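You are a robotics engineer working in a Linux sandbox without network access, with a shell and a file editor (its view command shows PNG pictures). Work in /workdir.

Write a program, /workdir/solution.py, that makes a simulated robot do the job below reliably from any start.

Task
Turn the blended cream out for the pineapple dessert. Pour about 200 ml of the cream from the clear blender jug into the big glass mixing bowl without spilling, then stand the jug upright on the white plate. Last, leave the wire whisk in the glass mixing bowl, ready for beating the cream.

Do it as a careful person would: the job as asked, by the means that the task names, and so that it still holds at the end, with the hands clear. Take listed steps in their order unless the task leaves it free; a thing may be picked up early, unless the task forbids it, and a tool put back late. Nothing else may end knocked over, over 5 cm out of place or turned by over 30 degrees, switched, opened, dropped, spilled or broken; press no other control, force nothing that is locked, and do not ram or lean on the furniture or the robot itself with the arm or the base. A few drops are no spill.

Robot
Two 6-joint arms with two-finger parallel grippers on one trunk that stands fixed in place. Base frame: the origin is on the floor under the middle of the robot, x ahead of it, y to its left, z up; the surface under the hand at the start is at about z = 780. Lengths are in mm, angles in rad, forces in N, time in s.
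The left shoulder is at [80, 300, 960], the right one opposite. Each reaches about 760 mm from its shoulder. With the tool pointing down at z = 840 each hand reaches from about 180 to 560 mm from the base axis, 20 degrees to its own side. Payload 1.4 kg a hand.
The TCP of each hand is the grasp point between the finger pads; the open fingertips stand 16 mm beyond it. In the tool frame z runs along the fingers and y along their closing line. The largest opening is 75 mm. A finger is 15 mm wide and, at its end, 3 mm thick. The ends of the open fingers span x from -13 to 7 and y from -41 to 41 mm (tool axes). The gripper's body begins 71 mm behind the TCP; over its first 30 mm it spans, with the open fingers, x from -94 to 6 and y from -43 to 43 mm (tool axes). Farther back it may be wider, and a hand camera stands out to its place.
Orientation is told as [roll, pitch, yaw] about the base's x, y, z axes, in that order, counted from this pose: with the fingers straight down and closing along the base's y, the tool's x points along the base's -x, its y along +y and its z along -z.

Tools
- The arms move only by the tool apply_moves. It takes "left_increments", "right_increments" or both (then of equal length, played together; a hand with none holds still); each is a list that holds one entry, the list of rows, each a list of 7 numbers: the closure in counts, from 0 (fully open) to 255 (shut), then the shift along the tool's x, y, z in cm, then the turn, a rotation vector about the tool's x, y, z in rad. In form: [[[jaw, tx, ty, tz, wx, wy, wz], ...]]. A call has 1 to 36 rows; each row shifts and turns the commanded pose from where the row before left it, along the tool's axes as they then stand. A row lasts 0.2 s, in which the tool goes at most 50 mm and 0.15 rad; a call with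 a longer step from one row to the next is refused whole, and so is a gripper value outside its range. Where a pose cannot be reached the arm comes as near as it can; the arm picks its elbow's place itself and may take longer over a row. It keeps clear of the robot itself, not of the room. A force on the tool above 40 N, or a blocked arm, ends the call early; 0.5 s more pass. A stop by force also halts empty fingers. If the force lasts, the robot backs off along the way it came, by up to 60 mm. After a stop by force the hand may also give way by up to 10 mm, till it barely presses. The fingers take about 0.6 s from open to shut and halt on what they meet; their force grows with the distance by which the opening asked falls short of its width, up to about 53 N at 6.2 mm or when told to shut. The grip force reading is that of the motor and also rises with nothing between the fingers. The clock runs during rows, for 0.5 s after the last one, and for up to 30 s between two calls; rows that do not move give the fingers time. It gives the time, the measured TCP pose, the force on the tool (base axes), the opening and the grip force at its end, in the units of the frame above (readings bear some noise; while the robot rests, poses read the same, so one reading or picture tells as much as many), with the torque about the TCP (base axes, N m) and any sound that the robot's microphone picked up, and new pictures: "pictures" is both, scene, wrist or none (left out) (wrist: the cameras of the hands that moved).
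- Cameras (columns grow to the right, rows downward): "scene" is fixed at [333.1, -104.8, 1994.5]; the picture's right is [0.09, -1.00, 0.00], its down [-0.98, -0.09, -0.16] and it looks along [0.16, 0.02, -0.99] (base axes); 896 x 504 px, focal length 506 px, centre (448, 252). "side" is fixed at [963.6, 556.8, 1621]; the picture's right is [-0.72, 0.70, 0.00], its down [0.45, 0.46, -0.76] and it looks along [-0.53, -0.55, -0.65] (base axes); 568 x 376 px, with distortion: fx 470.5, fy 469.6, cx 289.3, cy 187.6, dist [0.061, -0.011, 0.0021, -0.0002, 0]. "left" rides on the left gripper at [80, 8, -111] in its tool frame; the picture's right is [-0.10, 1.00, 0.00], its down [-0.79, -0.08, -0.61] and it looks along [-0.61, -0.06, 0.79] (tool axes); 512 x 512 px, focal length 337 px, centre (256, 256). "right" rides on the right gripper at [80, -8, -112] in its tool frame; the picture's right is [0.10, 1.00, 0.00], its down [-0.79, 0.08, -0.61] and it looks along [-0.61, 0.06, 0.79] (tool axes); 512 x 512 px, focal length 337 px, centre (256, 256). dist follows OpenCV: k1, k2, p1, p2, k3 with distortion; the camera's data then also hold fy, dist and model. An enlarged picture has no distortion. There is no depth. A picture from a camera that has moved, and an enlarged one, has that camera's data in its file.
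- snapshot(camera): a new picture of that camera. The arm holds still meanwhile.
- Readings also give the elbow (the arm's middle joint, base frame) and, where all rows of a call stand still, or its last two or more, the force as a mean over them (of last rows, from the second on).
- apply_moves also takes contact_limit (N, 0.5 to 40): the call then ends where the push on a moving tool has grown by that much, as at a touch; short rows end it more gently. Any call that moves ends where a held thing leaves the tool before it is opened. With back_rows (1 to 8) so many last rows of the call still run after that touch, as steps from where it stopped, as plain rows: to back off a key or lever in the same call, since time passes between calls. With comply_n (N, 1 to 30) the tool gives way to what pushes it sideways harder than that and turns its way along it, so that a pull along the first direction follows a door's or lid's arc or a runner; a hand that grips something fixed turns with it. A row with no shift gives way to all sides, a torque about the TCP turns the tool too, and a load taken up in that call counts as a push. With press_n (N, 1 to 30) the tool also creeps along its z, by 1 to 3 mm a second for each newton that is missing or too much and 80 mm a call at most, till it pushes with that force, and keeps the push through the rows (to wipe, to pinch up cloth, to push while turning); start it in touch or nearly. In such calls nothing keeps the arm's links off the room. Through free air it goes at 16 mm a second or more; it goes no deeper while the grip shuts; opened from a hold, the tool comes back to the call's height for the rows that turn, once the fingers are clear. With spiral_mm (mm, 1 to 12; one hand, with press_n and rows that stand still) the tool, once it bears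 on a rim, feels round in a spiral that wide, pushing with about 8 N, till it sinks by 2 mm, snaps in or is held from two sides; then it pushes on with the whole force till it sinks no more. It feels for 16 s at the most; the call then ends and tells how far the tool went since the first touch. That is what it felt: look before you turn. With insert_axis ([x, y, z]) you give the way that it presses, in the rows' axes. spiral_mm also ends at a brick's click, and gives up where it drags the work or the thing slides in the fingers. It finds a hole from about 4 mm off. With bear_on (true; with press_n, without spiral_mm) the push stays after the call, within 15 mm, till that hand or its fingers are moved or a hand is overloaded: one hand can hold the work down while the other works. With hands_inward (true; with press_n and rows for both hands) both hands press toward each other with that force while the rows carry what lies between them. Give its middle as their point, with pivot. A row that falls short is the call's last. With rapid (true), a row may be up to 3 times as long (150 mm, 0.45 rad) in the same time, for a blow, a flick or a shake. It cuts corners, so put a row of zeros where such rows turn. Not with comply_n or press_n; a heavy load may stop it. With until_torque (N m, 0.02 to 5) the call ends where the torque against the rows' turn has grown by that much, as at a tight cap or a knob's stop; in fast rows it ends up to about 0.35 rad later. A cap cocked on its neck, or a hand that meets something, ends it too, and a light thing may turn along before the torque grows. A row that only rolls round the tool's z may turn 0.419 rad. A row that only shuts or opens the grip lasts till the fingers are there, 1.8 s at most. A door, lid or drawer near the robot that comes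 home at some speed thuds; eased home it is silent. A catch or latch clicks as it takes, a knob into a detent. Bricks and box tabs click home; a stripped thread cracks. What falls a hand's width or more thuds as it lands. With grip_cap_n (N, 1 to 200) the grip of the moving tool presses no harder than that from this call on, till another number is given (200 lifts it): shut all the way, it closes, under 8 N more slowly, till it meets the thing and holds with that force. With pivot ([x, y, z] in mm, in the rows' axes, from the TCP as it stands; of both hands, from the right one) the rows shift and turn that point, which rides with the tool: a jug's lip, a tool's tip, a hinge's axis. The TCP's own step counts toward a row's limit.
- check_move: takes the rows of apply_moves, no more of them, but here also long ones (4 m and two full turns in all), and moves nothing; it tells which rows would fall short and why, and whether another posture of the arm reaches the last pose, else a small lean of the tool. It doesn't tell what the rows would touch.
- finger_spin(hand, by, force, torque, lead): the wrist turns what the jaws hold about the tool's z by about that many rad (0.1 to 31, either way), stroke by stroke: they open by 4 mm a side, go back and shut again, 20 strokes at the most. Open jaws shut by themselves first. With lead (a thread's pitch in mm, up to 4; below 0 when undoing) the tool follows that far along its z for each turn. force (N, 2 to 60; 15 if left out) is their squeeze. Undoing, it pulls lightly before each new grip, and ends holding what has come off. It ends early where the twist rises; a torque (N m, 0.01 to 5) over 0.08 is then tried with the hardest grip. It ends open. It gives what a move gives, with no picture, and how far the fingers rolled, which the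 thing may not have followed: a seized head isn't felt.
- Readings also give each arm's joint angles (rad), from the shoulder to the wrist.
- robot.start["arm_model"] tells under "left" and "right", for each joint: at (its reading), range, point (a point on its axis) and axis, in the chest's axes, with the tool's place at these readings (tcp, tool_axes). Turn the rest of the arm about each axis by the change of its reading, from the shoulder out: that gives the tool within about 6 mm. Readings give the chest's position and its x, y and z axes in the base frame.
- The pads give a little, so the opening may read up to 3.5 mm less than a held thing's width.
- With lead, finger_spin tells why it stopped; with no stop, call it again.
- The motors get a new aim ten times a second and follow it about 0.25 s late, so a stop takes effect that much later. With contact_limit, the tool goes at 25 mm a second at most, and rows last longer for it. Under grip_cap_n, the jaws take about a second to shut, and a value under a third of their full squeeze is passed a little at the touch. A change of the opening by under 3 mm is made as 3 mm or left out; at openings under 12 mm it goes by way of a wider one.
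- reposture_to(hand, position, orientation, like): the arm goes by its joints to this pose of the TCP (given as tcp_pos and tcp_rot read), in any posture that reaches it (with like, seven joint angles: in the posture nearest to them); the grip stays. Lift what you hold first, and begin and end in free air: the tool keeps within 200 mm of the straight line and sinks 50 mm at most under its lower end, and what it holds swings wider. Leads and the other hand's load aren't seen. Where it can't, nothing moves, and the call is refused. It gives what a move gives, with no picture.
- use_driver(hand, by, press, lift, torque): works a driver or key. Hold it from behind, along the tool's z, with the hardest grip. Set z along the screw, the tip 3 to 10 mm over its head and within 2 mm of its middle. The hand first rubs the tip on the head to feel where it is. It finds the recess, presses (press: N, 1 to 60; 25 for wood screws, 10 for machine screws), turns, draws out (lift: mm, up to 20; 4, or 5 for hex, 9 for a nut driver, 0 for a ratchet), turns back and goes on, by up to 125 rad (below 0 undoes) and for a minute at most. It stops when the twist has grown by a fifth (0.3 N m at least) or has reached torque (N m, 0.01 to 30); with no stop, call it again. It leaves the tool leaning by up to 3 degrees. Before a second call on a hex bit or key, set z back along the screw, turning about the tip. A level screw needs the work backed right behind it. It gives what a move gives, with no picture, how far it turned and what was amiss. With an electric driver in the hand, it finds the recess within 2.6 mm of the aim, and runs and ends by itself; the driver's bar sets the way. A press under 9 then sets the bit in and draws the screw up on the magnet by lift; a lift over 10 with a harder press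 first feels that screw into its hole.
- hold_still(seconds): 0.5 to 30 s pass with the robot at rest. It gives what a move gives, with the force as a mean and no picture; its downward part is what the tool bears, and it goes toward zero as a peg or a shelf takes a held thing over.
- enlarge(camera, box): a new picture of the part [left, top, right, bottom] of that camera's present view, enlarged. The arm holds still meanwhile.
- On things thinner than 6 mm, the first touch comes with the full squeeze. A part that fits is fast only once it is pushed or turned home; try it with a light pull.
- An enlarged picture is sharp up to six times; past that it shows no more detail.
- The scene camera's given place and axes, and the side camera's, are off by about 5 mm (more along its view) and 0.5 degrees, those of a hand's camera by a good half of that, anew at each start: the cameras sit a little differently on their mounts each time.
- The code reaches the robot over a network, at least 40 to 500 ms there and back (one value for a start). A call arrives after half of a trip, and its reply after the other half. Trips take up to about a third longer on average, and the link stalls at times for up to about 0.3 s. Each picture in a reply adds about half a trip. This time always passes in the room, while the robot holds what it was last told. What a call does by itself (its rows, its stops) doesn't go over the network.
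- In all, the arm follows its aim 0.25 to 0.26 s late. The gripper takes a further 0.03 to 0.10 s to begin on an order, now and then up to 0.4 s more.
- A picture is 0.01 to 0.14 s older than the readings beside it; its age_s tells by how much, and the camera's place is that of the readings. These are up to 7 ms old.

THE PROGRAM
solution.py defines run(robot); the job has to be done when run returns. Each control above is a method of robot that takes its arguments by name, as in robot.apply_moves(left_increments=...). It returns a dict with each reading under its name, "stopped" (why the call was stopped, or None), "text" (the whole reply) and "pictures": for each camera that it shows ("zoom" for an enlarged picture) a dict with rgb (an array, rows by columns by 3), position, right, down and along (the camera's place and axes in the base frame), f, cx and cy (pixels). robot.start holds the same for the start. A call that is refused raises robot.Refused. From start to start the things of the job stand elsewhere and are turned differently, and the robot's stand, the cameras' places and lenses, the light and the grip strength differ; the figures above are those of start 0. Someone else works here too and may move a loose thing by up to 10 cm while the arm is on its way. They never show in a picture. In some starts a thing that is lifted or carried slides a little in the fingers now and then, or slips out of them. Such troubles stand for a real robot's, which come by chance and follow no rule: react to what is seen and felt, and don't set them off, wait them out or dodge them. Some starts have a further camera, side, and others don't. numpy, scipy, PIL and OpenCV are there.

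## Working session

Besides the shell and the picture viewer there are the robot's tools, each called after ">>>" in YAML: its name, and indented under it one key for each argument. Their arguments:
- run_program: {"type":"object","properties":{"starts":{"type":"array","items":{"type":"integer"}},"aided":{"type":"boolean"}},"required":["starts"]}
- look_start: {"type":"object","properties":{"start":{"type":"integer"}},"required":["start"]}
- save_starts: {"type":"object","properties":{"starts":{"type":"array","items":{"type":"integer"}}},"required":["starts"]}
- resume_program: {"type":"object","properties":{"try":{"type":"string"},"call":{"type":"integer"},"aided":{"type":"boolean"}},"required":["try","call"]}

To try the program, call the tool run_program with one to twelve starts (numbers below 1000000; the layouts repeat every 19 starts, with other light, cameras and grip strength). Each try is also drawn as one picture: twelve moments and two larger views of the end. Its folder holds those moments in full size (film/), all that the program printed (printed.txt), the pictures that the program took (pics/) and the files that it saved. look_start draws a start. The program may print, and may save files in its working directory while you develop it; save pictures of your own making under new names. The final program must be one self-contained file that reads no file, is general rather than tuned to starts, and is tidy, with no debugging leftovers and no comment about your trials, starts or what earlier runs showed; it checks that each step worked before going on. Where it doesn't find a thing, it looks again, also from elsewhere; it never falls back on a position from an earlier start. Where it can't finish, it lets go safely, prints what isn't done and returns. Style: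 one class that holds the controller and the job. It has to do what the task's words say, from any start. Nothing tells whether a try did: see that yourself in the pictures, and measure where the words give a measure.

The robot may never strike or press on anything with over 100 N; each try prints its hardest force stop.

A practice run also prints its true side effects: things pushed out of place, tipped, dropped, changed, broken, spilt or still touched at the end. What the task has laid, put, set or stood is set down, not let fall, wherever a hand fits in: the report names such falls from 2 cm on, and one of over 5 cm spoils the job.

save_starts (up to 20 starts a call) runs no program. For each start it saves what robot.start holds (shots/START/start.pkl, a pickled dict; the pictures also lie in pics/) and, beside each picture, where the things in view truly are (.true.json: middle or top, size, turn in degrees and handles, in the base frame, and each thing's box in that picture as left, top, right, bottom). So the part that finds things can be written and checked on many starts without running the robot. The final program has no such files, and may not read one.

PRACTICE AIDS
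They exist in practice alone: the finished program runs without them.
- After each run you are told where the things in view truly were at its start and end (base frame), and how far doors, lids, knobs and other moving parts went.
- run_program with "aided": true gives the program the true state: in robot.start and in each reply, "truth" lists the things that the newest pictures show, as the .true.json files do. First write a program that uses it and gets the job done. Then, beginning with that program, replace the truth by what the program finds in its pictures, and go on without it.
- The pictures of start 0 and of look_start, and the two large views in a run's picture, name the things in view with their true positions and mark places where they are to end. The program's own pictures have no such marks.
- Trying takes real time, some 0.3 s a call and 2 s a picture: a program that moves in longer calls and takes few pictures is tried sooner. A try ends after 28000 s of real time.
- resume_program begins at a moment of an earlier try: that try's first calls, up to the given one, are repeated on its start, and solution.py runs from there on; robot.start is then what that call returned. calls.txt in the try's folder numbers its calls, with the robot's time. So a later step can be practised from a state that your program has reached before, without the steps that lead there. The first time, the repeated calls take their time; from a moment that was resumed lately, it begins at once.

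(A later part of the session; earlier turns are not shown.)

```bash
cd /workdir/dev; sed -n 1,440p job.py
```

```text
class CreamJob:
    def __init__(self, robot):
        self.robot = robot
        self.reading = robot.start
        self.cameras = robot.start["pictures"]
        self.shifts = {key: np.zeros(3) for key in product(THINGS, self.cameras)}  # make the fixed cameras agree
        self.rng = np.random.default_rng(0)
        self.arms = {}
        for name, side in SIDES.items():
            arm = SimpleNamespace(name=name, side=side, jaw=OPEN, load=0.0, centre=np.zeros(3),
                                  dazzled=self.cameras[name]["rgb"].mean() > 195)  # its camera is overexposed
            self.arms[name] = arm
            self.resync(arm)
        self.seen = {}  # origin and axes of each thing, as the fixed cameras have them
        self.hold = None  # how the jug sits in a hand
        self.scores = {}  # how well each thing matched when it was last found
        self.tried = []  # grips that have been tried on the whisk
        self.volume = 270.0  # cream in the jug
        self.keep = None  # cream that is to stay in the jug
        self.tilt = None  # how far the jug is to be tipped for the next portion
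        self.slack = 0.0  # by how much the safety margins of the plans are cut
        self.back = 700.0  # beyond this x the table is taken to be crowded

    # ------------------------------------------------------------ moving an arm

    def pose(self, arm):
        rpy = self.reading[arm.name + "_tcp_rot"]
        return np.array(self.reading[arm.name + "_tcp_pos"]), Rotation.from_euler("xyz", rpy).as_matrix() @ POINTING_DOWN

    def joints(self, arm):
        return inverse(arm.side, *self.pose(arm))[0]

    def gap(self, arm):
        return self.reading[arm.name + "_finger_gap"]

    def resync(self, arm):
        """Work out from where the arm stands, with its load, what it is commanded to."""
        arm.aim, arm.trim = self.joints(arm), np.zeros(6)
        arm.command = forward(arm.side, counter_sag(arm.side, arm.aim, arm.load, arm.centre))[:2]

    def play(self, arm, path, load=None, jaw=None):
        """Run through joint angles, one row each, bearing the given weights. False if stopped."""
        arm.jaw = arm.jaw if jaw is None else jaw
        path = np.array(path)
        load = np.broadcast_to(arm.load if load is None else load, len(path))
        commands = np.clip(counter_sag(arm.side, path, load, arm.centre) + arm.trim, LOWER + 0.015, UPPER - 0.015)
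        targets, turns = forward(arm.side, commands)[:2]
        sags = np.linalg.norm(targets - forward(arm.side, path)[0], axis=1)
        p, R = arm.command
        steps = []
        for target, axes, sag, weight in zip(targets, turns, sags, load):
            swing = turn_vector(R.T @ axes)
            n = int(max(np.linalg.norm(target - p) / 48, np.linalg.norm(swing) / 0.145)) + 1
            shift = (target - p) / n
            for _ in range(n):
                row = [arm.jaw, *(R.T @ shift / 10).tolist(), *(swing / n).tolist()]
                p, R = p + shift, R @ turn(swing / n)
                steps.append((row, (p, R), sag, weight))
        arm.aim = path[-1]
        while steps:
            n = len(steps)
            if n > 36:
                n = min(range(36, 3, -1), key=lambda k: max(steps[k - 1][2], MAX_SAG - 15))
            rows = [[step[0] for step in steps[:n]]]
            self.reading = self.robot.apply_moves(**{arm.name + "_increments": rows}, pictures="none")
            arm.command, arm.load, steps = steps[n - 1][1], steps[n - 1][3], steps[n:]
            if self.reading["stopped"]:
                self.resync(arm)
                return False
        return True

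    def straight(self, arm, p, R=None, step=20.0, jaw=None):
        p0, R0 = forward(arm.side, arm.aim)[:2]
        swing = turn_vector(R0.T @ (R0 if R is None else R))
        t = ease(int(1.5 * max(np.linalg.norm(p - p0) / step, np.linalg.norm(swing) / 0.1)) + 2)[:, None]
        return self.play(arm, inverse(arm.side, p0 + (p - p0) * t, R0 @ turn(swing * t))[0], jaw=jaw)

    def set_jaw(self, arm, jaw):
        return self.play(arm, [arm.aim] * 8, jaw=jaw)

    def trim(self, arm):
        """Make up for the part of the way that the joints' friction has held back."""
        arm.trim = np.clip(arm.trim + 0.7 * (arm.aim - self.joints(arm)), -0.05, 0.05)

    def posts(self, *but):
        """The crowded back of the table and the things of the job, as upright cylinders (x, y, radius, top)."""
        rows = [(self.back + 1e4, 0, 1e4, TABLE + 95), (self.back + 65 + 1e4, 0, 1e4, TABLE + 155)]
        shapes = {"bowl": [(0, BOWL_RADIUS, BOWL_HEIGHT)], "plate": [(0, 100, 20)],
                  "jug": [(4, 80, 221), (-105, 18, 212)],
                  "whisk": [(x, r + 4, WHISK_HEIGHT + r - WHISK_SLOPE * x) for x, _, _, r in WHISK_BALLS]}
        for name, (origin, R) in self.seen.items():
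            if name not in but:
                rows += [(*(origin + x * R[:, 0])[:2], r, TABLE + top) for x, r, top in shapes[name]]
        return np.array(rows, float)

    def travel(self, arm, goal, jaw=None, carried=np.zeros((0, 4))):
        """Swing to the joint angles goal, over the top of whatever is in the way."""
        def raised(q):
            return np.r_[q[0], RAISED[1:4], q[4:]]

        def drawn_in(q):
            return np.r_[q[0], RAISED[1:]]

        start, posts, ways = arm.aim, self.posts(), []
        for stops in ([], [raised((start + goal) / 2)], [raised(start), raised(goal)], [drawn_in(start), drawn_in(goal)]):
            corners = [start, *stops, goal]
            path = np.vstack([a + (b - a) * ease(int(np.abs(b - a).max() / 0.08) + 2)[:, None]
                              for a, b in zip(corners, corners[1:])])
            room = clearance(arm.side, path, posts, carried)
            ways.append((min(room.min() - min(room[0], room[-1], 55) + 5, 0), path))
        arm.trim = np.zeros(6)
        if not self.play(arm, max(ways, key=lambda way: way[0])[1], jaw=jaw):
            raise RuntimeError(f"the {arm.name} arm was stopped on its way")

    def park(self, arm):
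        self.travel(arm, PARKED, AJAR)

    # ------------------------------------------------------------ looking

    def picture(self, camera, name, origin, R, size=None):
        """A new picture with its line maps for a thing in about this pose; with a size, enlarged to that much."""
        near = origin + R @ THINGS[name].middle
        if size is None:
            picture = self.robot.snapshot(camera=camera)["pictures"][camera]
        else:
            whole = (self.robot.snapshot(camera=camera)["pictures"] if camera in SIDES else self.cameras)[camera]
            u, v, scale = project(whole, near)
            rows, columns = whole["rgb"].shape[:2]
            half = min(size * scale, rows / 2 - 1)
            u, v = np.clip(u, half, columns - half), np.clip(v, half, rows - half)
            box = [int(edge) for edge in (u - half, v - half, u + half, v + half)]
            picture = self.robot.enlarge(camera=camera, box=box)["pictures"]["zoom"]
        return {**picture, "camera": camera, "position": picture["position"] + self.shifts[name, camera],
                "maps": line_maps(picture, near, THINGS[name].outline)}

    def views(self, name, origins, axes, **joints):
        """The share of a thing that each fixed camera sees past the arms, as they stand or with the joints given."""
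        outline, views = THINGS[name].outline, {}
        points, weights = place(outline, origins, axes), np.abs(outline[:, 9])
        for camera in sorted(self.cameras.keys() - SIDES):
            left, right = (in_sight(self.cameras[camera], points, *arm_balls(arm.side, joints.get(arm.name, arm.aim)))
                           for arm in self.arms.values())
            views[camera] = (left & right) @ weights / weights.sum()
        return views

    def fixed_cameras(self, name, origin, R):
        """The fixed cameras, best first: a steep view tells a thing's place, a shallow one the held jug's tilt."""
        views = self.views(name, origin, R)
        favour = -0.4 if self.hold and name == "jug" else 0.4
        return sorted(views, key=lambda camera: favour * self.cameras[camera]["along"][2] - views[camera])

    def look(self, name, origin, R, spread, camera=None, tries=6000, share=1.0, enlarge=True):
        """Fit a thing that is about in this pose, with at least a share of it in view. None if it isn't there."""
        thing = THINGS[name]
        for camera in [camera] if camera else self.fixed_cameras(name, origin, R):
            picture = self.picture(camera, name, origin, R, thing.size if enlarge else None)
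            found = fit(picture, thing.outline, origin, R, spread, self.rng, tries)
            if found.score > thing.sure * share:
                return found
        return None

    def glimpse(self, name, origin, R, arm, share=1.0):
        """Fit a thing in the picture of a hand's camera, which may point some degrees off its reading."""
        thing = THINGS[name]
        picture = self.picture(arm.name, name, origin, R)
        rough = fit(picture, thing.outline, origin, R, [20, 20, 15, 0.06, 0.06, 0.09], self.rng, 100000, 14,
                    picture["position"])
        found = fit(picture, thing.outline, rough.origin, rough.R, [5, 5, 5, 0.03, 0.03, 0.06], self.rng)
        return found if found.score > thing.sure * share else None

    @staticmethod
    def resting(name, origin, yaw):
        if name == "whisk":
            return np.r_[origin[:2], TABLE + WHISK_HEIGHT], heading(yaw, WHISK_SLOPE)
        return np.r_[origin[:2], TABLE], heading(yaw)

    def overlook(self, arm, spot):
        """Aim a hand's camera at a spot on the table, from high up."""
        out = spot[:2] - [60, 300 * arm.side]
        pitch = np.pi / 2 + np.arctan2(390, np.linalg.norm(out) - 110) + 0.27
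        bend = min(pitch - 1.1, 1.45)
        self.travel(arm, np.array([np.arctan2(out[1], out[0]), pitch - 1.45 - bend, 1.45, bend, 0, 0]), OPEN)

    def look_again(self, name, rough, share=1.0):
        """Make sure of a rough find in an enlarged picture of a fixed camera."""
        thing = THINGS[name]
        spread = [30, 30, thing.rise, 0.008, 0.008, min(thing.spin, 0.15)]
        return self.look(name, *self.resting(name, rough.origin, yaw_of(rough.R)), spread, tries=12000, share=share)

    def scan(self, name, camera, centre, half_x, half_y):
        """The best match of a thing, turned any way, on a part of the table."""
        thing = THINGS[name]
        centre, R = self.resting(name, centre, 0.0)
        picture = self.picture(camera, name, centre, R, None if camera in SIDES else half_y + thing.size - 80)
        doubt = [10, 0.05, 0.05] if camera in SIDES else [5, 0.008, 0.008]
        return fit(picture, thing.outline, centre, R, [half_x, half_y, *doubt, thing.spin], self.rng, 60000, 8)

    def search(self, name):
        """Hunt for a thing all over its part of the table, with one camera after another."""
        thing = THINGS[name]
        x, y, half_x, half_y = thing.region
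        near, far = ("left", "right") if y > 100 else ("right", "left")
        views = [("scene", 0), (near, 0)] if name in ("jug", "plate") else [(near, 0), ("scene", 0)]
        for camera, aside in views + [("side", 0), (near, 130), (near, -130), (far, 0)]:
            arm = self.arms.get(camera)
            if camera not in self.cameras or arm and arm.jaw == SHUT:
                continue
            if arm:
                self.overlook(arm, np.array([x - 20, y + aside]))
            rough = self.scan(name, camera, np.array([x, y]), half_x, half_y)
            if arm:
                self.park(arm)
            plain = rough.score > 1.4 * thing.sure
            found = self.look_again(name, rough, 0.7 if plain else 1.0) if rough.score > 0.8 * thing.sure else None
            if found:
                return found
            if plain and arm and name == "whisk":
                return rough  # the fixed cameras may not have it in view
        return None

    def note(self, name, found):
        self.seen[name], self.scores[name] = self.resting(name, found.origin, yaw_of(found.R)), found.score

    def find(self, name):
        """Look for a thing where it last stood, else near there, else anywhere. A hand at work may half hide it."""
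        thing, finds = THINGS[name], []

        def matches_like_before(share):
            return best_of(finds) and best_of(finds).score > share * self.scores[name]

        if name in self.seen:
            share = 0.55 if self.hold else np.clip(0.7 * self.scores[name] / thing.sure, 0.55, 1)
            finds.append(self.look(name, *self.seen[name], [12, 12, thing.rise, 0.008, 0.008, 0.05], share=share))
            if not matches_like_before(0.8):
                camera = self.fixed_cameras(name, *self.seen[name])[0]
                finds.append(self.look_again(name, self.scan(name, camera, self.seen[name][0], 120, 120)))
        if not matches_like_before(0.3 if self.hold else 0.55):
            finds.append(self.search(name))
        if not any(finds):
            raise RuntimeError(f"the {name} is nowhere to be seen")
        return best_of(finds)

    def locate(self, name):
        found = self.find(name)
        self.note(name, found)
        return found

    def confirm(self, name):
        """Make sure that a thing still stands where the present move expects it."""
        found = self.find(name)
        if np.linalg.norm((found.origin - self.seen[name][0])[:2]) > (12 if name == "plate" else 25):
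            self.note(name, found)
            raise RuntimeError(f"the {name} has been moved")

    def view_jug(self):
        """Fits of the standing jug by every camera; together they settle where its handle points."""
        outline, jugs = THINGS["jug"].outline, [self.locate("jug")]
        jugs += [self.look("jug", *self.seen["jug"], [6, 6, 6, 0.008, 0.008, 0.05], camera, share=0.6)
                 for camera in self.cameras if camera not in (*SIDES, jugs[0].picture["camera"])]
        for arm in self.arms.values():
            self.overlook(arm, self.seen["jug"][0])
            rough = self.glimpse("jug", *self.seen["jug"], arm, 0.6)
            if rough:
                jugs.append(self.look("jug", rough.origin, rough.R, [4, 4, 4, 0.02, 0.02, 0.02], arm.name, share=0.6))
            self.park(arm)
        jugs = list(filter(None, jugs))
        turns = heading(np.radians(np.arange(360.0)))
        total = sum(maximum_filter1d(match(jug.picture, jug.picture["maps"][1], outline, jug.origin, jug.R @ turns),
                                     11, mode="wrap") for jug in jugs)
        best = turns[uniform_filter1d(total, 7, mode="wrap").argmax()]
        jugs = [fit(jug.picture, outline, jug.origin, jug.R @ best, [4, 4, 4, 0.008, 0.008, 0.08], self.rng)
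                for jug in jugs]
        self.note("jug", jugs[0])
        return jugs

    @staticmethod
    def measure_cream(jugs, up=None):
        """Volume of the cream at rest, from its shore line in fitted pictures of the jug, and how well that shows."""
        grid, total = np.arange(15.0, 450.0), 0.0
        for jug in jugs:
            vertical = jug.R[2] if up is None else up
            levels = np.arange(-20.0, 90.0, 0.2)
            volumes = np.array([cream_volume(vertical, level) for level in levels])
            levels, volumes = levels[volumes > 10], volumes[volumes > 10]
            signs = [match(jug.picture, jug.picture["maps"][2], cream_outline(vertical, level),
                           jug.origin[None], jug.R[None])[0] for level in levels]
            total = total + np.interp(grid, volumes, np.convolve(signs, np.hanning(7) / 3, "same"))
        return float(grid[total.argmax()]), total.max()

    def measure_standing(self):
        volume, plainness = self.measure_cream(self.view_jug(), UP)
        if plainness < 0.25 or volume < 0.8 * PORTION:
            raise RuntimeError("no portion of cream shows in the jug")
        return volume

    # ------------------------------------------------------------ planning for the jug

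    def no_plan(self, reason):
        """The error for a plan that can't be made. The next one gets slimmer margins, or else starts empty-handed."""
        if self.slack < MAX_SLACK:
            self.slack += MAX_SLACK / 2
        else:
            self.put_back()
        return RuntimeError(reason)

    def weight(self):
        return JUG_WEIGHT + 0.0098 * self.volume

    @staticmethod
    def hand_at(arm, grip, origins, axes, before=0.0, above=0.0):
        """Joint angles and their margin for a grip on the jug in these poses."""
        R = axes @ grip.axes
        return inverse(arm.side, origins + axes @ grip.point - before * R[..., 2] + above * UP, R)

    def approach_ease(self, arm, grip, origins, axes, posts=None):
        """Positive where a hand can come down and take a thing in these poses; the more the better."""
        posts, worst = self.posts(grip.thing) if posts is None else posts, 1.0
        for before, above in grip.approach:
            q, margin = self.hand_at(arm, grip, origins, axes, before, above)
            room = clearance(arm.side, q, posts)
            worst = np.minimum(worst, np.minimum((margin - 0.12 + self.slack) / 0.2, (room - 6 + 130 * self.slack) / 25))
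        return worst

    def bearing_ease(self, arm, grip, origins, axes):
        """Positive where an arm can hold the jug still in the air; the more the better."""
        q, margin = self.hand_at(arm, grip, origins, axes)
        command = counter_sag(arm.side, q, self.weight(), grip.axes.T @ (JUG_CENTRE - grip.point))
        sag = np.linalg.norm(forward(arm.side, command)[0] - forward(arm.side, q)[0], axis=-1)
        return np.minimum((margin - 0.14 + self.slack) / 0.2, (MAX_SAG + 40 * self.slack - sag) / 20).clip(max=1.0)

    @staticmethod
    def headroom(arm, grip, origins, axes, posts, aside, above):
        """By how much the jug and the hand on it would have to rise to pass over everything."""
        balls = hand_balls(arm.side)
        balls = np.vstack([JUG_BALLS, np.c_[place(balls, grip.point, grip.axes), balls[:, 3]]])
        beside, over = gaps(place(balls, origins, axes), balls[:, 3], posts)
        beside[..., :2] += aside
        return np.where(beside < aside, above - over, 0).max((-1, -2)).clip(0)

    def route(self, arm, grip, start, goal):
        """Poses (x, y, z, yaw, tilt) that take the jug from start to goal clear of everything."""
        goal = np.r_[goal[:3], start[3] + wrap(goal[3] - start[3]), goal[4]]
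        change = np.abs(goal - start)
        n = int(np.clip(max(np.linalg.norm(change[:3]) / 14, np.hypot(*change[3:]) / 0.06), 5, 21))
        way = start + (goal - start) * np.r_[0, ease(n)][:, None]
        axes = heading(way[:, 3], way[:, 4])
        balls, posts = place(JUG_BALLS, way[:, :3], axes), self.posts("jug")
        posts[:2, 0] = np.maximum(posts[:2, 0], posts[:2, 2] + balls[0, :, 0].max() + 12)  # as far as it reaches now
        cruise = CRUISE - 120 * self.slack
        rise = np.maximum(self.headroom(arm, grip, way[:, :3], axes, posts, 22.0, cruise),
                          TABLE + cruise - (balls[..., 2] - JUG_BALLS[:, 3]).min(-1))
        way[:, 2] += uniform_filter1d(maximum_filter1d(rise, 5), 5)

        def shift(a, b):
            return a + (b - a) * ease(int(min(np.ceil(abs(b[2] - a[2]) / 8 - 0.2), 6)) or 1)[:, None]

        return np.vstack([shift(start, way[0]), way[1:], shift(way[-1], goal)])

    def best_goal(self, arm, grip, start, goals, merit):
        """Of these poses of the jug, the one of most merit to which the arm can carry it from start, if any."""
        for k in np.argsort(-merit)[:min(25, np.sum(merit > 0))]:
            if start is not None:
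                way = self.route(arm, grip, start, goals[k])
                q, margin = self.hand_at(arm, grip, way[:, :3], heading(way[:, 3], way[:, 4]))
                if margin.min() < 0.03 - 0.8 * self.slack or np.abs(np.diff(q, axis=0)).max() > 0.45:
                    continue
            return SimpleNamespace(pose=goals[k], merit=merit[k])
        return None

    def over_bowl(self, yaw, tilt):
        """Pose of the jug with its lip a little short of the bowl's middle, as low as the rim allows."""
        yaw, tilt = np.broadcast_arrays(yaw, tilt)
        height = BOWL_HEIGHT + 20 + 95 / np.tan(np.minimum(tilt, 1.35) + 0.11)
        lip = self.seen["bowl"][0] - 25 * heading(yaw)[..., 0] + height[..., None] * UP
        return np.concatenate([lip - heading(yaw, tilt) @ LIP, yaw[..., None], tilt[..., None]], -1)

    def pouring_goal(self, arm, grip, start=None):
        yaws, merit = np.radians(np.arange(-180, 180, 5.0)), 1.0
        for tilt in (1.45, 1.25, REST_TILT):
            goals = self.over_bowl(yaws, tilt)
            origins, axes = goals[:, :3], heading(yaws, goals[:, 4])
            blocked = self.headroom(arm, grip, origins, axes, self.posts("jug"), 5.0, 8.0) > 0
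            views = self.views("jug", origins, axes, **{arm.name: self.hand_at(arm, grip, origins, axes)[0]})
            shown = (2 * np.max(list(views.values()), 0) - 0.3).clip(0.02)
            merit = np.minimum(merit, np.minimum(self.bearing_ease(arm, grip, origins, axes) - 9 * blocked, shown))
        return self.best_goal(arm, grip, start, goals, merit)

    def plate_goal(self, arm, grip, start=None):
        yaws = np.radians(np.arange(-180, 180, 5.0))
        origins, axes = self.seen["plate"][0] + PLATE_FLOOR * UP + 0 * yaws[:, None], heading(yaws)
        merit = np.minimum(self.approach_ease(arm, grip, origins, axes),
                           self.bearing_ease(arm, grip, origins + HOVER * UP, axes))
        return self.best_goal(arm, grip, start, np.c_[origins + HOVER * UP, yaws, 0 * yaws], merit)

    def swapping_goal(self, arm, grip, start, takers):
        """A free place on the table where this hand can leave the jug to one of the takers."""
        x, y, yaws = (a.ravel() for a in np.meshgrid(np.arange(500, 700, 25.0), np.arange(-125, 230, 25.0),
                                                     np.radians(np.arange(-180, 180, 10.0))))
        origins, axes = np.c_[x, y, TABLE + 0 * x], heading(yaws)
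        merit = self.approach_ease(arm, grip, origins, axes)
        origins, axes, yaws, merit = (a[merit > 0] for a in (origins, axes, yaws, merit))
        room = np.maximum(*gaps(place(JUG_BALLS, origins, axes), JUG_BALLS[:, 3], self.posts("jug"))).min((-1, -2))
        merit = np.min([merit, (room - 22) / 25,
                        np.max([self.approach_ease(*taker, origins, axes) for taker in takers], 0)], 0)
        merit *= np.where(self.bearing_ease(arm, grip, origins + HOVER * UP, axes) > 0, 1.0, 0.5)
        merit /= 1 + np.linalg.norm(origins[:, :2] - start[:2], axis=1) / 1000
        return self.best_goal(arm, grip, start, np.c_[origins + HOVER * UP, yaws, 0 * yaws], merit)

    # ------------------------------------------------------------ handling the jug

    def sight(self, arm, grip, origin, R, first):
        """The pose of a thing as the camera of the approaching hand has it. None if it isn't there."""
        if grip.thing == "jug":
            share = 0.2 if arm.dazzled else 1.0
            if first:
                found = self.glimpse("near jug", origin, R, arm, share)
            else:
                found = self.look("near jug", origin, R, [6, 6, 6, 0.02, 0.02, 0.02], arm.name, 12000, 0.75 * share, False)
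            return found and (found.origin, found.R)
        if arm.dazzled:
            return origin, R  # steel does not show to it; wide open fingers make up for that
        spread = [28, 28, 2, 0.015, 0.015, 0.08] if first else [4, 4, 2, 0.015, 0.015, 0.02]
        found = self.look("near whisk", origin, R, spread, arm.name, 30000, enlarge=False)
        if not found or np.linalg.norm(found.origin - origin) > 50:
            return None
        return np.r_[found.origin[:2], origin[2]], heading(yaw_of(found.R), WHISK_SLOPE)

    def reach_for(self, arm, grip):
        """Bring the open fingers to a grip on a thing, guided by the hand's camera. False if it has moved."""
        origin, R = self.seen[grip.thing]
        self.travel(arm, self.hand_at(arm, grip, origin, R, *grip.approach[0])[0],
                    OPEN if arm.dazzled and grip.thing == "whisk" else AJAR)
        if grip.thing == "jug":
            if not self.look("jug", origin, R, [4, 4, 4, 0.008, 0.008, 0.02], share=0.6):
                self.park(arm)
                return False
        for k, ((gap, above), step) in enumerate(zip(grip.approach[1:], (35, 18, 12, 10, 10))):
            axes = R @ grip.axes
```

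```bash
cd /workdir/dev; sed -n 441,900p job.py
```

```text
            went = self.straight(arm, origin + R @ grip.point - gap * axes[:, 2] + above * UP, axes, step)
            pose = went and (self.sight(arm, grip, origin, R, k == 0) if k < 2 else (origin, R))
            if not pose:
                self.withdraw(arm, np.array(grip.approach[k::-1]) - (gap, above))
                return False
            origin, R = pose
            if k and gap:
                self.trim(arm)
        return True

    def withdraw(self, arm, stops):
        """Draw the fingers back along their length and up, by these amounts in turn, and park the arm."""
        p, R = forward(arm.side, arm.aim)[:2]
        arm.trim = np.zeros(6)
        for k, (back, up) in enumerate(stops):
            self.straight(arm, p - back * R[:, 2] + up * UP, step=12 + 8 * k)
        self.park(arm)

    def let_go(self, arm, grip):
        self.hold = None
        self.play(arm, [self.joints(arm)] * 2, load=0.0)
        self.set_jaw(arm, AJAR)
        if np.linalg.norm(self.pose(arm)[0] - arm.command[0]) > 20:
            self.resync(arm)
        self.withdraw(arm, grip.approach[-2::-1])

    def take_jug(self, arm, grip):
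        if not self.reach_for(arm, grip):
            self.view_jug()
            raise RuntimeError("the jug was not where the hand went for it")
        self.set_jaw(arm, SHUT)
        for _ in range(3):
            if grip.snug < self.gap(arm) < grip.width + 4.5:  # held by the very tips: go in farther
                p, R = forward(arm.side, arm.aim)[:2]
                self.set_jaw(arm, NARROW)
                self.straight(arm, p + 8 * R[:, 2] - 2 * UP, step=4)
                self.set_jaw(arm, SHUT)
        if abs(self.gap(arm) - grip.width) > 4.5 or self.gap(arm) > grip.snug + 0.7:
            self.let_go(arm, grip)
            self.view_jug()
            raise RuntimeError("the fingers have no good hold on the jug")
        arm.aim, arm.trim = self.joints(arm), np.zeros(6)
        self.hold = SimpleNamespace(arm=arm, nominal=grip, standing=True, score=self.scores["jug"])
        found = self.look("jug", *self.seen["jug"], [10, 10, 6, 0.01, 0.01, 0.06], share=0.7)
        self.tie(*(self.resting("jug", found.origin, yaw_of(found.R)) if found else self.seen["jug"]))
        self.hold.home = self.hold.pose

    def tie(self, origin, R):
        """Note where the held jug is while the arm aims as it does now."""
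        hold = self.hold
        p, axes = forward(hold.arm.side, hold.arm.aim)[:2]
        hold.grip = SimpleNamespace(**{**vars(hold.nominal), "axes": R.T @ axes})
        hold.offset = p - origin - R @ hold.grip.point
        hold.origin, hold.R = origin, R
        hold.pose = np.r_[origin, yaw_of(R), tilt_of(R)]
        hold.arm.centre = hold.nominal.axes.T @ (JUG_CENTRE - hold.nominal.point)

    def move_jug(self, way, load=None):
        """Take the held jug through the poses of way."""
        hold = self.hold
        arm, axes = hold.arm, heading(way[:, 3], way[:, 4])
        path = self.hand_at(arm, hold.grip, way[:, :3] + hold.offset, axes)[0]
        load = np.broadcast_to(self.weight() if load is None else load, len(path))
        path += (arm.aim - self.hand_at(arm, hold.grip, hold.pose[:3] + hold.offset, heading(*hold.pose[3:]))[0]) \
            * (1 - np.linspace(0, 1, min(len(path), 4) + 1)[1:].take(range(len(path)), mode="clip"))[:, None]
        hold.pose, hold.origin, hold.R = way[-1], way[-1, :3], axes[-1]
        went = self.play(arm, path, load)
        if self.gap(arm) < hold.nominal.width / 2:
            self.let_go(arm, hold.nominal)
            raise RuntimeError("the jug has slipped out of the fingers")
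        if not went:
            p, axes = forward(arm.side, arm.aim)[:2]
            R = axes @ hold.grip.axes.T
            self.tie(p - hold.offset - R @ hold.grip.point, R)
            raise RuntimeError("the arm with the jug was stopped")

    def carry(self, goal, land=False):
        """Take the held jug to goal; with land, let what is under it take its weight there."""
        hold = self.hold
        way = self.route(hold.arm, hold.grip, hold.pose, goal)
        shares = np.ones(len(way))
        if hold.standing:
            way, shares = np.vstack([[hold.pose] * 3, way]), np.r_[0.3, 0.6, 0.85, shares]
        if land:
            way, shares = np.vstack([way, [way[-1]] * 6]), np.r_[shares, 1 - ease(5), 0]
        hold.standing = land
        self.move_jug(way, shares * self.weight())

    def see_held(self, tie=True):
        """See where the held jug has really got to. If it matches badly, it may have slid or swivelled."""
        hold = self.hold
        found = self.look("jug", hold.origin, hold.R, [12, 12, 14, 0.06, 0.06, 0.06], tries=8000, share=0.7)
        if not found or found.score < 0.55 * hold.score:
            pivot, finds = hold.origin + hold.R @ hold.nominal.point, [found]
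            for R in hold.R @ heading(np.array([0.0, -0.45, 0.45, -0.9, 0.9])):
                finds.append(self.look("jug", pivot - R @ hold.nominal.point, R, [25, 25, 25, 0.2, 0.2, 0.2], tries=60000))
                if best_of(finds) and best_of(finds).score > 0.8 * hold.score:
                    break
            found = best_of(finds)
        if found:
            hold.score = found.score
            if tie:
                self.tie(found.origin, found.R)
        return found

    def set_down(self, goal, onto=None):
        """Stand the jug under the pose goal and let go; where the arm can hover there, line it up first."""
        hold = self.hold
        if self.bearing_ease(hold.arm, hold.grip, goal[:3], heading(goal[3])) > -0.2:
            self.carry(goal)
            for _ in range(4):
                if not self.see_held():
                    break
                astray = np.linalg.norm(hold.pose[:2] - goal[:2])
                if astray > 50 or hold.R[2, 2] < np.cos(0.25) or abs(wrap(hold.pose[3] - goal[3])) > 0.3:
                    raise RuntimeError("the jug has shifted in the fingers")
                if astray < 4 and hold.R[2, 2] > np.cos(0.03):
                    break
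                goal = np.r_[goal[:3], hold.pose[3], 0]
                self.move_jug(hold.pose + (goal - hold.pose) * ease(5)[:, None])
            if onto:
                self.confirm(onto)
            rest = np.r_[goal[:2], goal[2] - HOVER - 3, hold.pose[3], 0]
            way = np.vstack([hold.pose + (rest - hold.pose) * ease(12)[:, None], [rest] * 7])
            self.move_jug(way, self.weight() * np.r_[np.ones(12), 1 - ease(6), 0])
        else:
            rest = goal - [0, 0, HOVER, 0, 0]
            self.carry(rest, land=True)
        self.seen["jug"] = np.r_[rest[:2], goal[2] - HOVER], heading(rest[3])
        self.let_go(hold.arm, hold.nominal)

    def choose_grip(self, goal_for, takers):
        """Arm and grip for the standing jug: one that reaches the goal, else one that can pass the jug on."""
        origin, R = self.seen["jug"]
        start = np.r_[origin, yaw_of(R), 0]
        passing = partial(self.swapping_goal, takers=takers)
        handles = HANDLE_GRIPS + STEEP_GRIPS
        for grips, aim in ((handles, goal_for), (handles, passing), (RIM_GRIPS, passing)):
            options = []
            for arm, grip in product(self.arms.values(), grips):
                handy = self.approach_ease(arm, grip, origin, R)
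                goal = handy > 0 and aim(arm, grip, start)
                if goal:
                    strain = max(-self.bearing_ease(arm, grip, origin, R), 0)
                    options.append((grip.liking * min(handy, goal.merit) / (1 + strain), arm, grip))
            if options:
                return max(options, key=lambda option: option[0])[1:]
        raise self.no_plan("no hand can get at the jug")

    def fetch_jug(self, goal_for):
        """Get the jug into a hand that can take it to goal_for(arm, grip, start); returns that pose."""
        for _ in range(8):
            hold = self.hold
            if not hold:
                for name in ("jug", "bowl", "plate"):
                    self.locate(name)
                with suppress(RuntimeError):
                    self.locate("whisk")
            elif not any(hold.nominal is grip for grip in RIM_GRIPS):
                goal = goal_for(hold.arm, hold.grip, hold.pose)
                if goal:
                    return goal.pose
            takers = [taker for taker in product(self.arms.values(), HANDLE_GRIPS) if goal_for(*taker)]
            if not takers:
                raise self.no_plan("no arm can bring the jug to where it is needed")
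            if not hold:
                self.take_jug(*self.choose_grip(goal_for, takers))
                continue
            goal = self.swapping_goal(hold.arm, hold.grip, hold.pose, takers)
            if not goal:
                raise self.no_plan("there is no place to pass the jug on")
            self.set_down(goal.pose)
        raise RuntimeError("the jug could not be taken by its handle")

    # ------------------------------------------------------------ pouring

    def tip(self, yaw, tilt, step):
        """Tilt the jug about its lip over the bowl, by about a step a row."""
        hold = self.hold
        goal = self.over_bowl(hold.pose[3] + wrap(yaw - hold.pose[3]), tilt)
        shift = np.linalg.norm(lip_of(goal) - lip_of(hold.pose))
        n = int(1.5 * max(abs(tilt - hold.pose[4]) / step, shift / 8)) + 3
        load = self.weight()
        self.volume = min(self.volume, volume_kept(tilt))
        self.move_jug(hold.pose + (goal - hold.pose) * ease(n)[:, None], np.linspace(load, self.weight(), n))

    def watch_lip(self, yaw, tie):
        """The jug as it is seen over the bowl, and how far its lip is from where it belongs."""
        found = self.see_held(tie)
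        if not found:
            self.tip(yaw, REST_TILT, 0.05)
            raise RuntimeError("the jug does not show over the bowl")
        return found, np.linalg.norm(found.origin + found.R @ LIP - lip_of(self.over_bowl(yaw, tilt_of(found.R))))

    def pour_to(self, yaw, tilt):
        """Tip the jug by small steps up to a tilt and let the cream run. Returns the tilt that was reached."""
        hold = self.hold
        resting = hold.pose
        onset = min(tilt_to_keep(self.volume), tilt) - 0.05
        for k in range(4):
            self.tip(yaw, onset - 0.02, 0.035)
            self.watch_lip(yaw, True)
            self.tip(yaw, onset, 0.02)
            found, astray = self.watch_lip(yaw, False)
            if astray < 14:
                break
        try:
            self.confirm("bowl")
        except RuntimeError:
            self.move_jug(hold.pose + (resting - hold.pose) * ease(12)[:, None])
            raise
        for _ in range(15):
            missing = tilt - tilt_of(found.R)
            if missing < 0.004 or astray > 35:
                break
            self.tip(yaw, hold.pose[4] + np.clip(0.6 * missing, 0.006, 0.04), 0.008)
            found, astray = self.watch_lip(yaw, False)
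        if astray < 35:
            self.reading = self.robot.hold_still(seconds=7)
        return tilt_of(found.R)

    def gauge(self, yaw, reached):
        """Tip the jug back and measure what is left; where the cream is out of sight, go by the tilt reached."""
        self.tip(yaw, REST_TILT, 0.05)
        self.reading = self.robot.hold_still(seconds=4)
        volume, plainness = self.measure_cream([self.watch_lip(yaw, True)[0]])
        return volume if plainness > 0.24 else volume_kept(reached)

    def pour_cream(self):
        """Pour in portions, each a little short of what is still wanted, and measure after each."""
        if self.keep is None:
            self.volume = self.measure_standing()
            self.keep = max(self.volume - PORTION, 20)
            self.tilt = tilt_to_keep(self.keep) - 0.02
        goal = self.fetch_jug(self.pouring_goal)
        self.carry(goal)
        yaw = goal[3]
        self.watch_lip(yaw, True)
        for _ in range(5):
            self.confirm("bowl")
            reached = self.pour_to(yaw, self.tilt)
            self.volume = self.gauge(yaw, reached)
            if self.volume < self.keep + 8:
                return
            self.tilt = reached + min(tilt_to_keep(self.keep) - tilt_to_keep(self.volume), 0.05)
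        raise RuntimeError("too little cream has come out")

    # ------------------------------------------------------------ the jug on the plate

    def on_plate(self):
        jug, plate = self.locate("jug"), self.locate("plate")
        return np.linalg.norm((jug.origin - plate.origin)[:2]) < 30

    def place_jug(self):
        if self.hold:
            self.locate("plate")
        if self.hold or not self.on_plate():
            self.set_down(self.fetch_jug(self.plate_goal), "plate")
            if not self.on_plate():
                raise RuntimeError("the jug does not stand in the middle of the plate")

    # ------------------------------------------------------------ the whisk

    def bowl_goal(self, arm, grip):
        """Pose of the whisk with its wires on the bowl's floor and its handle on the rim that suits this grip best."""
        yaws, rolls = (a.ravel() for a in np.meshgrid(np.radians(np.arange(-180, 180, 10.0)), np.arange(-0.9, 1, 0.15)))
        axes = heading(yaws, 0.47) @ turn(np.multiply.outer(rolls, [1.0, 0, 0]))
        origins = self.seen["bowl"][0] + INSET * heading(yaws)[..., 0] + 42 * UP - 92 * axes[..., 0]
        around = self.posts("whisk", "bowl")
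        rim = np.c_[self.seen["bowl"][0][:2] + circle(112, 0, 36)[1:, :2], np.tile([9, TABLE + BOWL_HEIGHT], (36, 1))]
        merit = np.minimum(self.approach_ease(arm, grip, origins, axes, around),
                           self.approach_ease(arm, grip, origins + 60 * UP, axes, around))
        origins, axes, merit = (a[merit > 0] for a in (origins, axes, merit))
        merit *= self.approach_ease(arm, grip, origins, axes, rim).clip(max=0.4) / (1 + np.abs((axes @ grip.axes)[:, 2, 1]))
        return (origins[merit.argmax()], axes[merit.argmax()]) if (merit > 0).any() else None

    def table_goal(self, arm, grip):
        """A free place on the table where this grip can leave the whisk for the other hand."""
        x, y, yaws = (a.ravel() for a in np.meshgrid(np.arange(430, 600, 30.0), np.arange(-100, 110, 30.0),
                                                     np.radians(np.arange(-180, 180, 15.0))))
        origins, axes = np.c_[x, y, TABLE + WHISK_HEIGHT + 0 * x], heading(yaws, WHISK_SLOPE)
        balls = place(WHISK_BALLS, origins, axes)
        room = np.maximum(*gaps(balls, WHISK_BALLS[:, 3], self.posts("whisk"))).min((-1, -2))
        merit = np.min([(room - 15) / 25, (balls[..., 0].min(-1) - 400) / 25,
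                        self.approach_ease(arm, grip, origins, axes)], 0)
        origins, axes, merit = (a[merit > 0] for a in (origins, axes, merit))
        other = next(other for other in self.arms.values() if other is not arm)
        handy = [self.approach_ease(other, g, origins, axes) for g in WHISK_GRIPS if self.bowl_goal(other, g)]
        merit = np.minimum(merit, np.max([0 * merit, *handy], 0))
        return (origins[merit.argmax()], axes[merit.argmax()]) if (merit > 0).any() else None

    def plan_whisk(self):
        """Arm, grip and the function that gives its goal: the bowl if it can be reached."""
        options = [(min(self.approach_ease(arm, grip, *self.seen["whisk"]), 0.7) * grip.liking
                    * 0.7 ** sum(grip is used for used in self.tried), arm, grip)
                   for arm in self.arms.values() for grip in WHISK_GRIPS]
        options.sort(key=lambda option: -option[0])
        for goal_for in (self.bowl_goal, self.table_goal):
            for merit, arm, grip in options:
                if merit > 0 and goal_for(arm, grip):
                    return arm, grip, goal_for
        raise self.no_plan("no hand can get at the whisk")

    def carry_whisk(self, origin, R):
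        """Bring the held whisk to hover over this pose."""
        arm, grip = self.hold.arm, self.hold.nominal
        carried = np.c_[(WHISK_BALLS[:, :3] - grip.point) @ grip.axes, WHISK_BALLS[:, 3]]
        arm.trim = np.zeros(6)
        if self.hold.standing:
            self.hold.standing = False
            p, axes = self.pose(arm)
            self.straight(arm, p - 35 * axes[:, 2] + 40 * UP, step=12)
        if self.gap(arm) > 12:
            self.travel(arm, self.hand_at(arm, grip, origin, R, 0, 110)[0], carried=carried)
        if self.gap(arm) <= 12:
            self.let_go(arm, grip)
            raise RuntimeError("the whisk has slipped out of the fingers")

    def lay_whisk(self, origin, R):
        """Lower the hovering whisk into this pose and let go."""
        arm = self.hold.arm
        aim = origin + R @ self.hold.nominal.point
        self.straight(arm, aim + 55 * UP, step=12)
        self.trim(arm)
        for depth in (8, 20, 32):
            self.straight(arm, aim - depth * UP, step=5)
            if self.pose(arm)[0][2] > aim[2] - depth + 11:
                break
        self.let_go(arm, self.hold.nominal)

    def take_whisk(self):
        self.locate("whisk")
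        arm, grip, goal_for = self.plan_whisk()
        self.tried.append(grip)
        if not self.reach_for(arm, grip):
            raise RuntimeError("the whisk has been moved")
        self.set_jaw(arm, SHUT)
        if not 14 < self.gap(arm) < 24:
            self.let_go(arm, grip)
            raise RuntimeError("the fingers have missed the whisk's handle")
        self.hold = SimpleNamespace(arm=arm, nominal=grip, goal_for=goal_for, standing=True,
                                    home=self.seen.pop("whisk"))

    def in_bowl(self):
        """Whether the whisk shows in the bowl, lying any way round."""
        middle, R = self.locate("bowl").origin + 84 * UP, heading(0.0, 0.47)
        if self.look("whisk", middle, R, [50, 50, 5, 0.06, 0.06, np.pi], tries=60000, share=1.55):
            return True
        arm = self.arms["left" if middle[1] > 0 else "right"]
        self.overlook(arm, middle)
        found = self.look("whisk", middle, R, [70, 70, 15, 0.08, 0.08, np.pi], arm.name, 60000, 1.55)
        self.park(arm)
        return bool(found)

    def place_whisk(self):
        if not self.hold and "whisk" not in self.seen and self.in_bowl():
            return
        for _ in range(2):
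            self.locate("bowl")
            if not self.hold:
                self.take_whisk()
            goal_for = self.hold.goal_for
            goal = goal_for(self.hold.arm, self.hold.nominal)
            if not goal:
                raise self.no_plan("the whisk cannot be brought to the bowl")
            self.carry_whisk(*goal)
            self.confirm("bowl")
            self.lay_whisk(*goal)
            if goal_for == self.bowl_goal:
                break
        if not self.in_bowl():
            raise RuntimeError("the whisk does not lie in the bowl")

    # ------------------------------------------------------------ the job

    def align(self, name):
        """Find a thing and shift the fixed cameras so that they agree on where it is."""
        self.shifts.update({(name, camera): self.shifts["jug", camera].copy() for camera in self.cameras})
        self.locate(name)
        origin, R = self.seen[name]
        for camera in self.fixed_cameras(name, origin, R):
            found = self.look(name, origin, R, [14, 14, 12, 0.008, 0.008, 0.03], camera, 20000)
            if found:
                self.shifts[name, camera] += origin - found.origin

    def survey(self):
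        """Take the hands out of the view and find the things of the job."""
        for arm in self.arms.values():
            if arm.jaw == OPEN:
                self.straight(arm, arm.command[0] + [-40, 0, 70], step=45, jaw=AJAR)
            self.play(arm, arm.aim + (PARKED - arm.aim) * ease(12)[:, None])
        self.align("jug")
        self.back = max(self.back, self.seen["jug"][0][0] + 50)
        for name in ("bowl", "plate"):
            self.align(name)
        with suppress(RuntimeError):
            self.align("whisk")

    def put_back(self):
        """Return what is in a hand to where it was taken from."""
        hold = self.hold
        if hold and hold.standing:
            self.let_go(hold.arm, hold.nominal)
        elif hold and hold.nominal.thing == "jug":
            self.set_down(hold.home + [0, 0, HOVER, 0, 0])
        elif hold:
            self.carry_whisk(*hold.home)
            self.lay_whisk(*hold.home)

    def achieve(self, step):
        """Try a step until it has worked. Returns what went wrong last if it never does."""
        self.slack = 0.0
        for _ in range(9):
            try:
                return step()
            except (RuntimeError, self.robot.Refused) as error:
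                trouble = str(error)
        return trouble

    def run(self):
        steps = [(self.survey, "finding the things"), (self.pour_cream, "pouring the cream"),
                 (self.place_jug, "standing the jug on the plate"), (self.place_whisk, "leaving the whisk in the bowl"),
                 (self.place_jug, "checking that the jug still stands on the plate")]
        for k, (step, _) in enumerate(steps):
            trouble = self.achieve(step)
            if trouble:
                self.achieve(self.put_back)
                print(f"Stopped because {trouble}. Not done: {', '.join(title for _, title in steps[k:])}.")
                return
        print("The cream is poured, the jug stands on the plate and the whisk lies in the bowl.")
```

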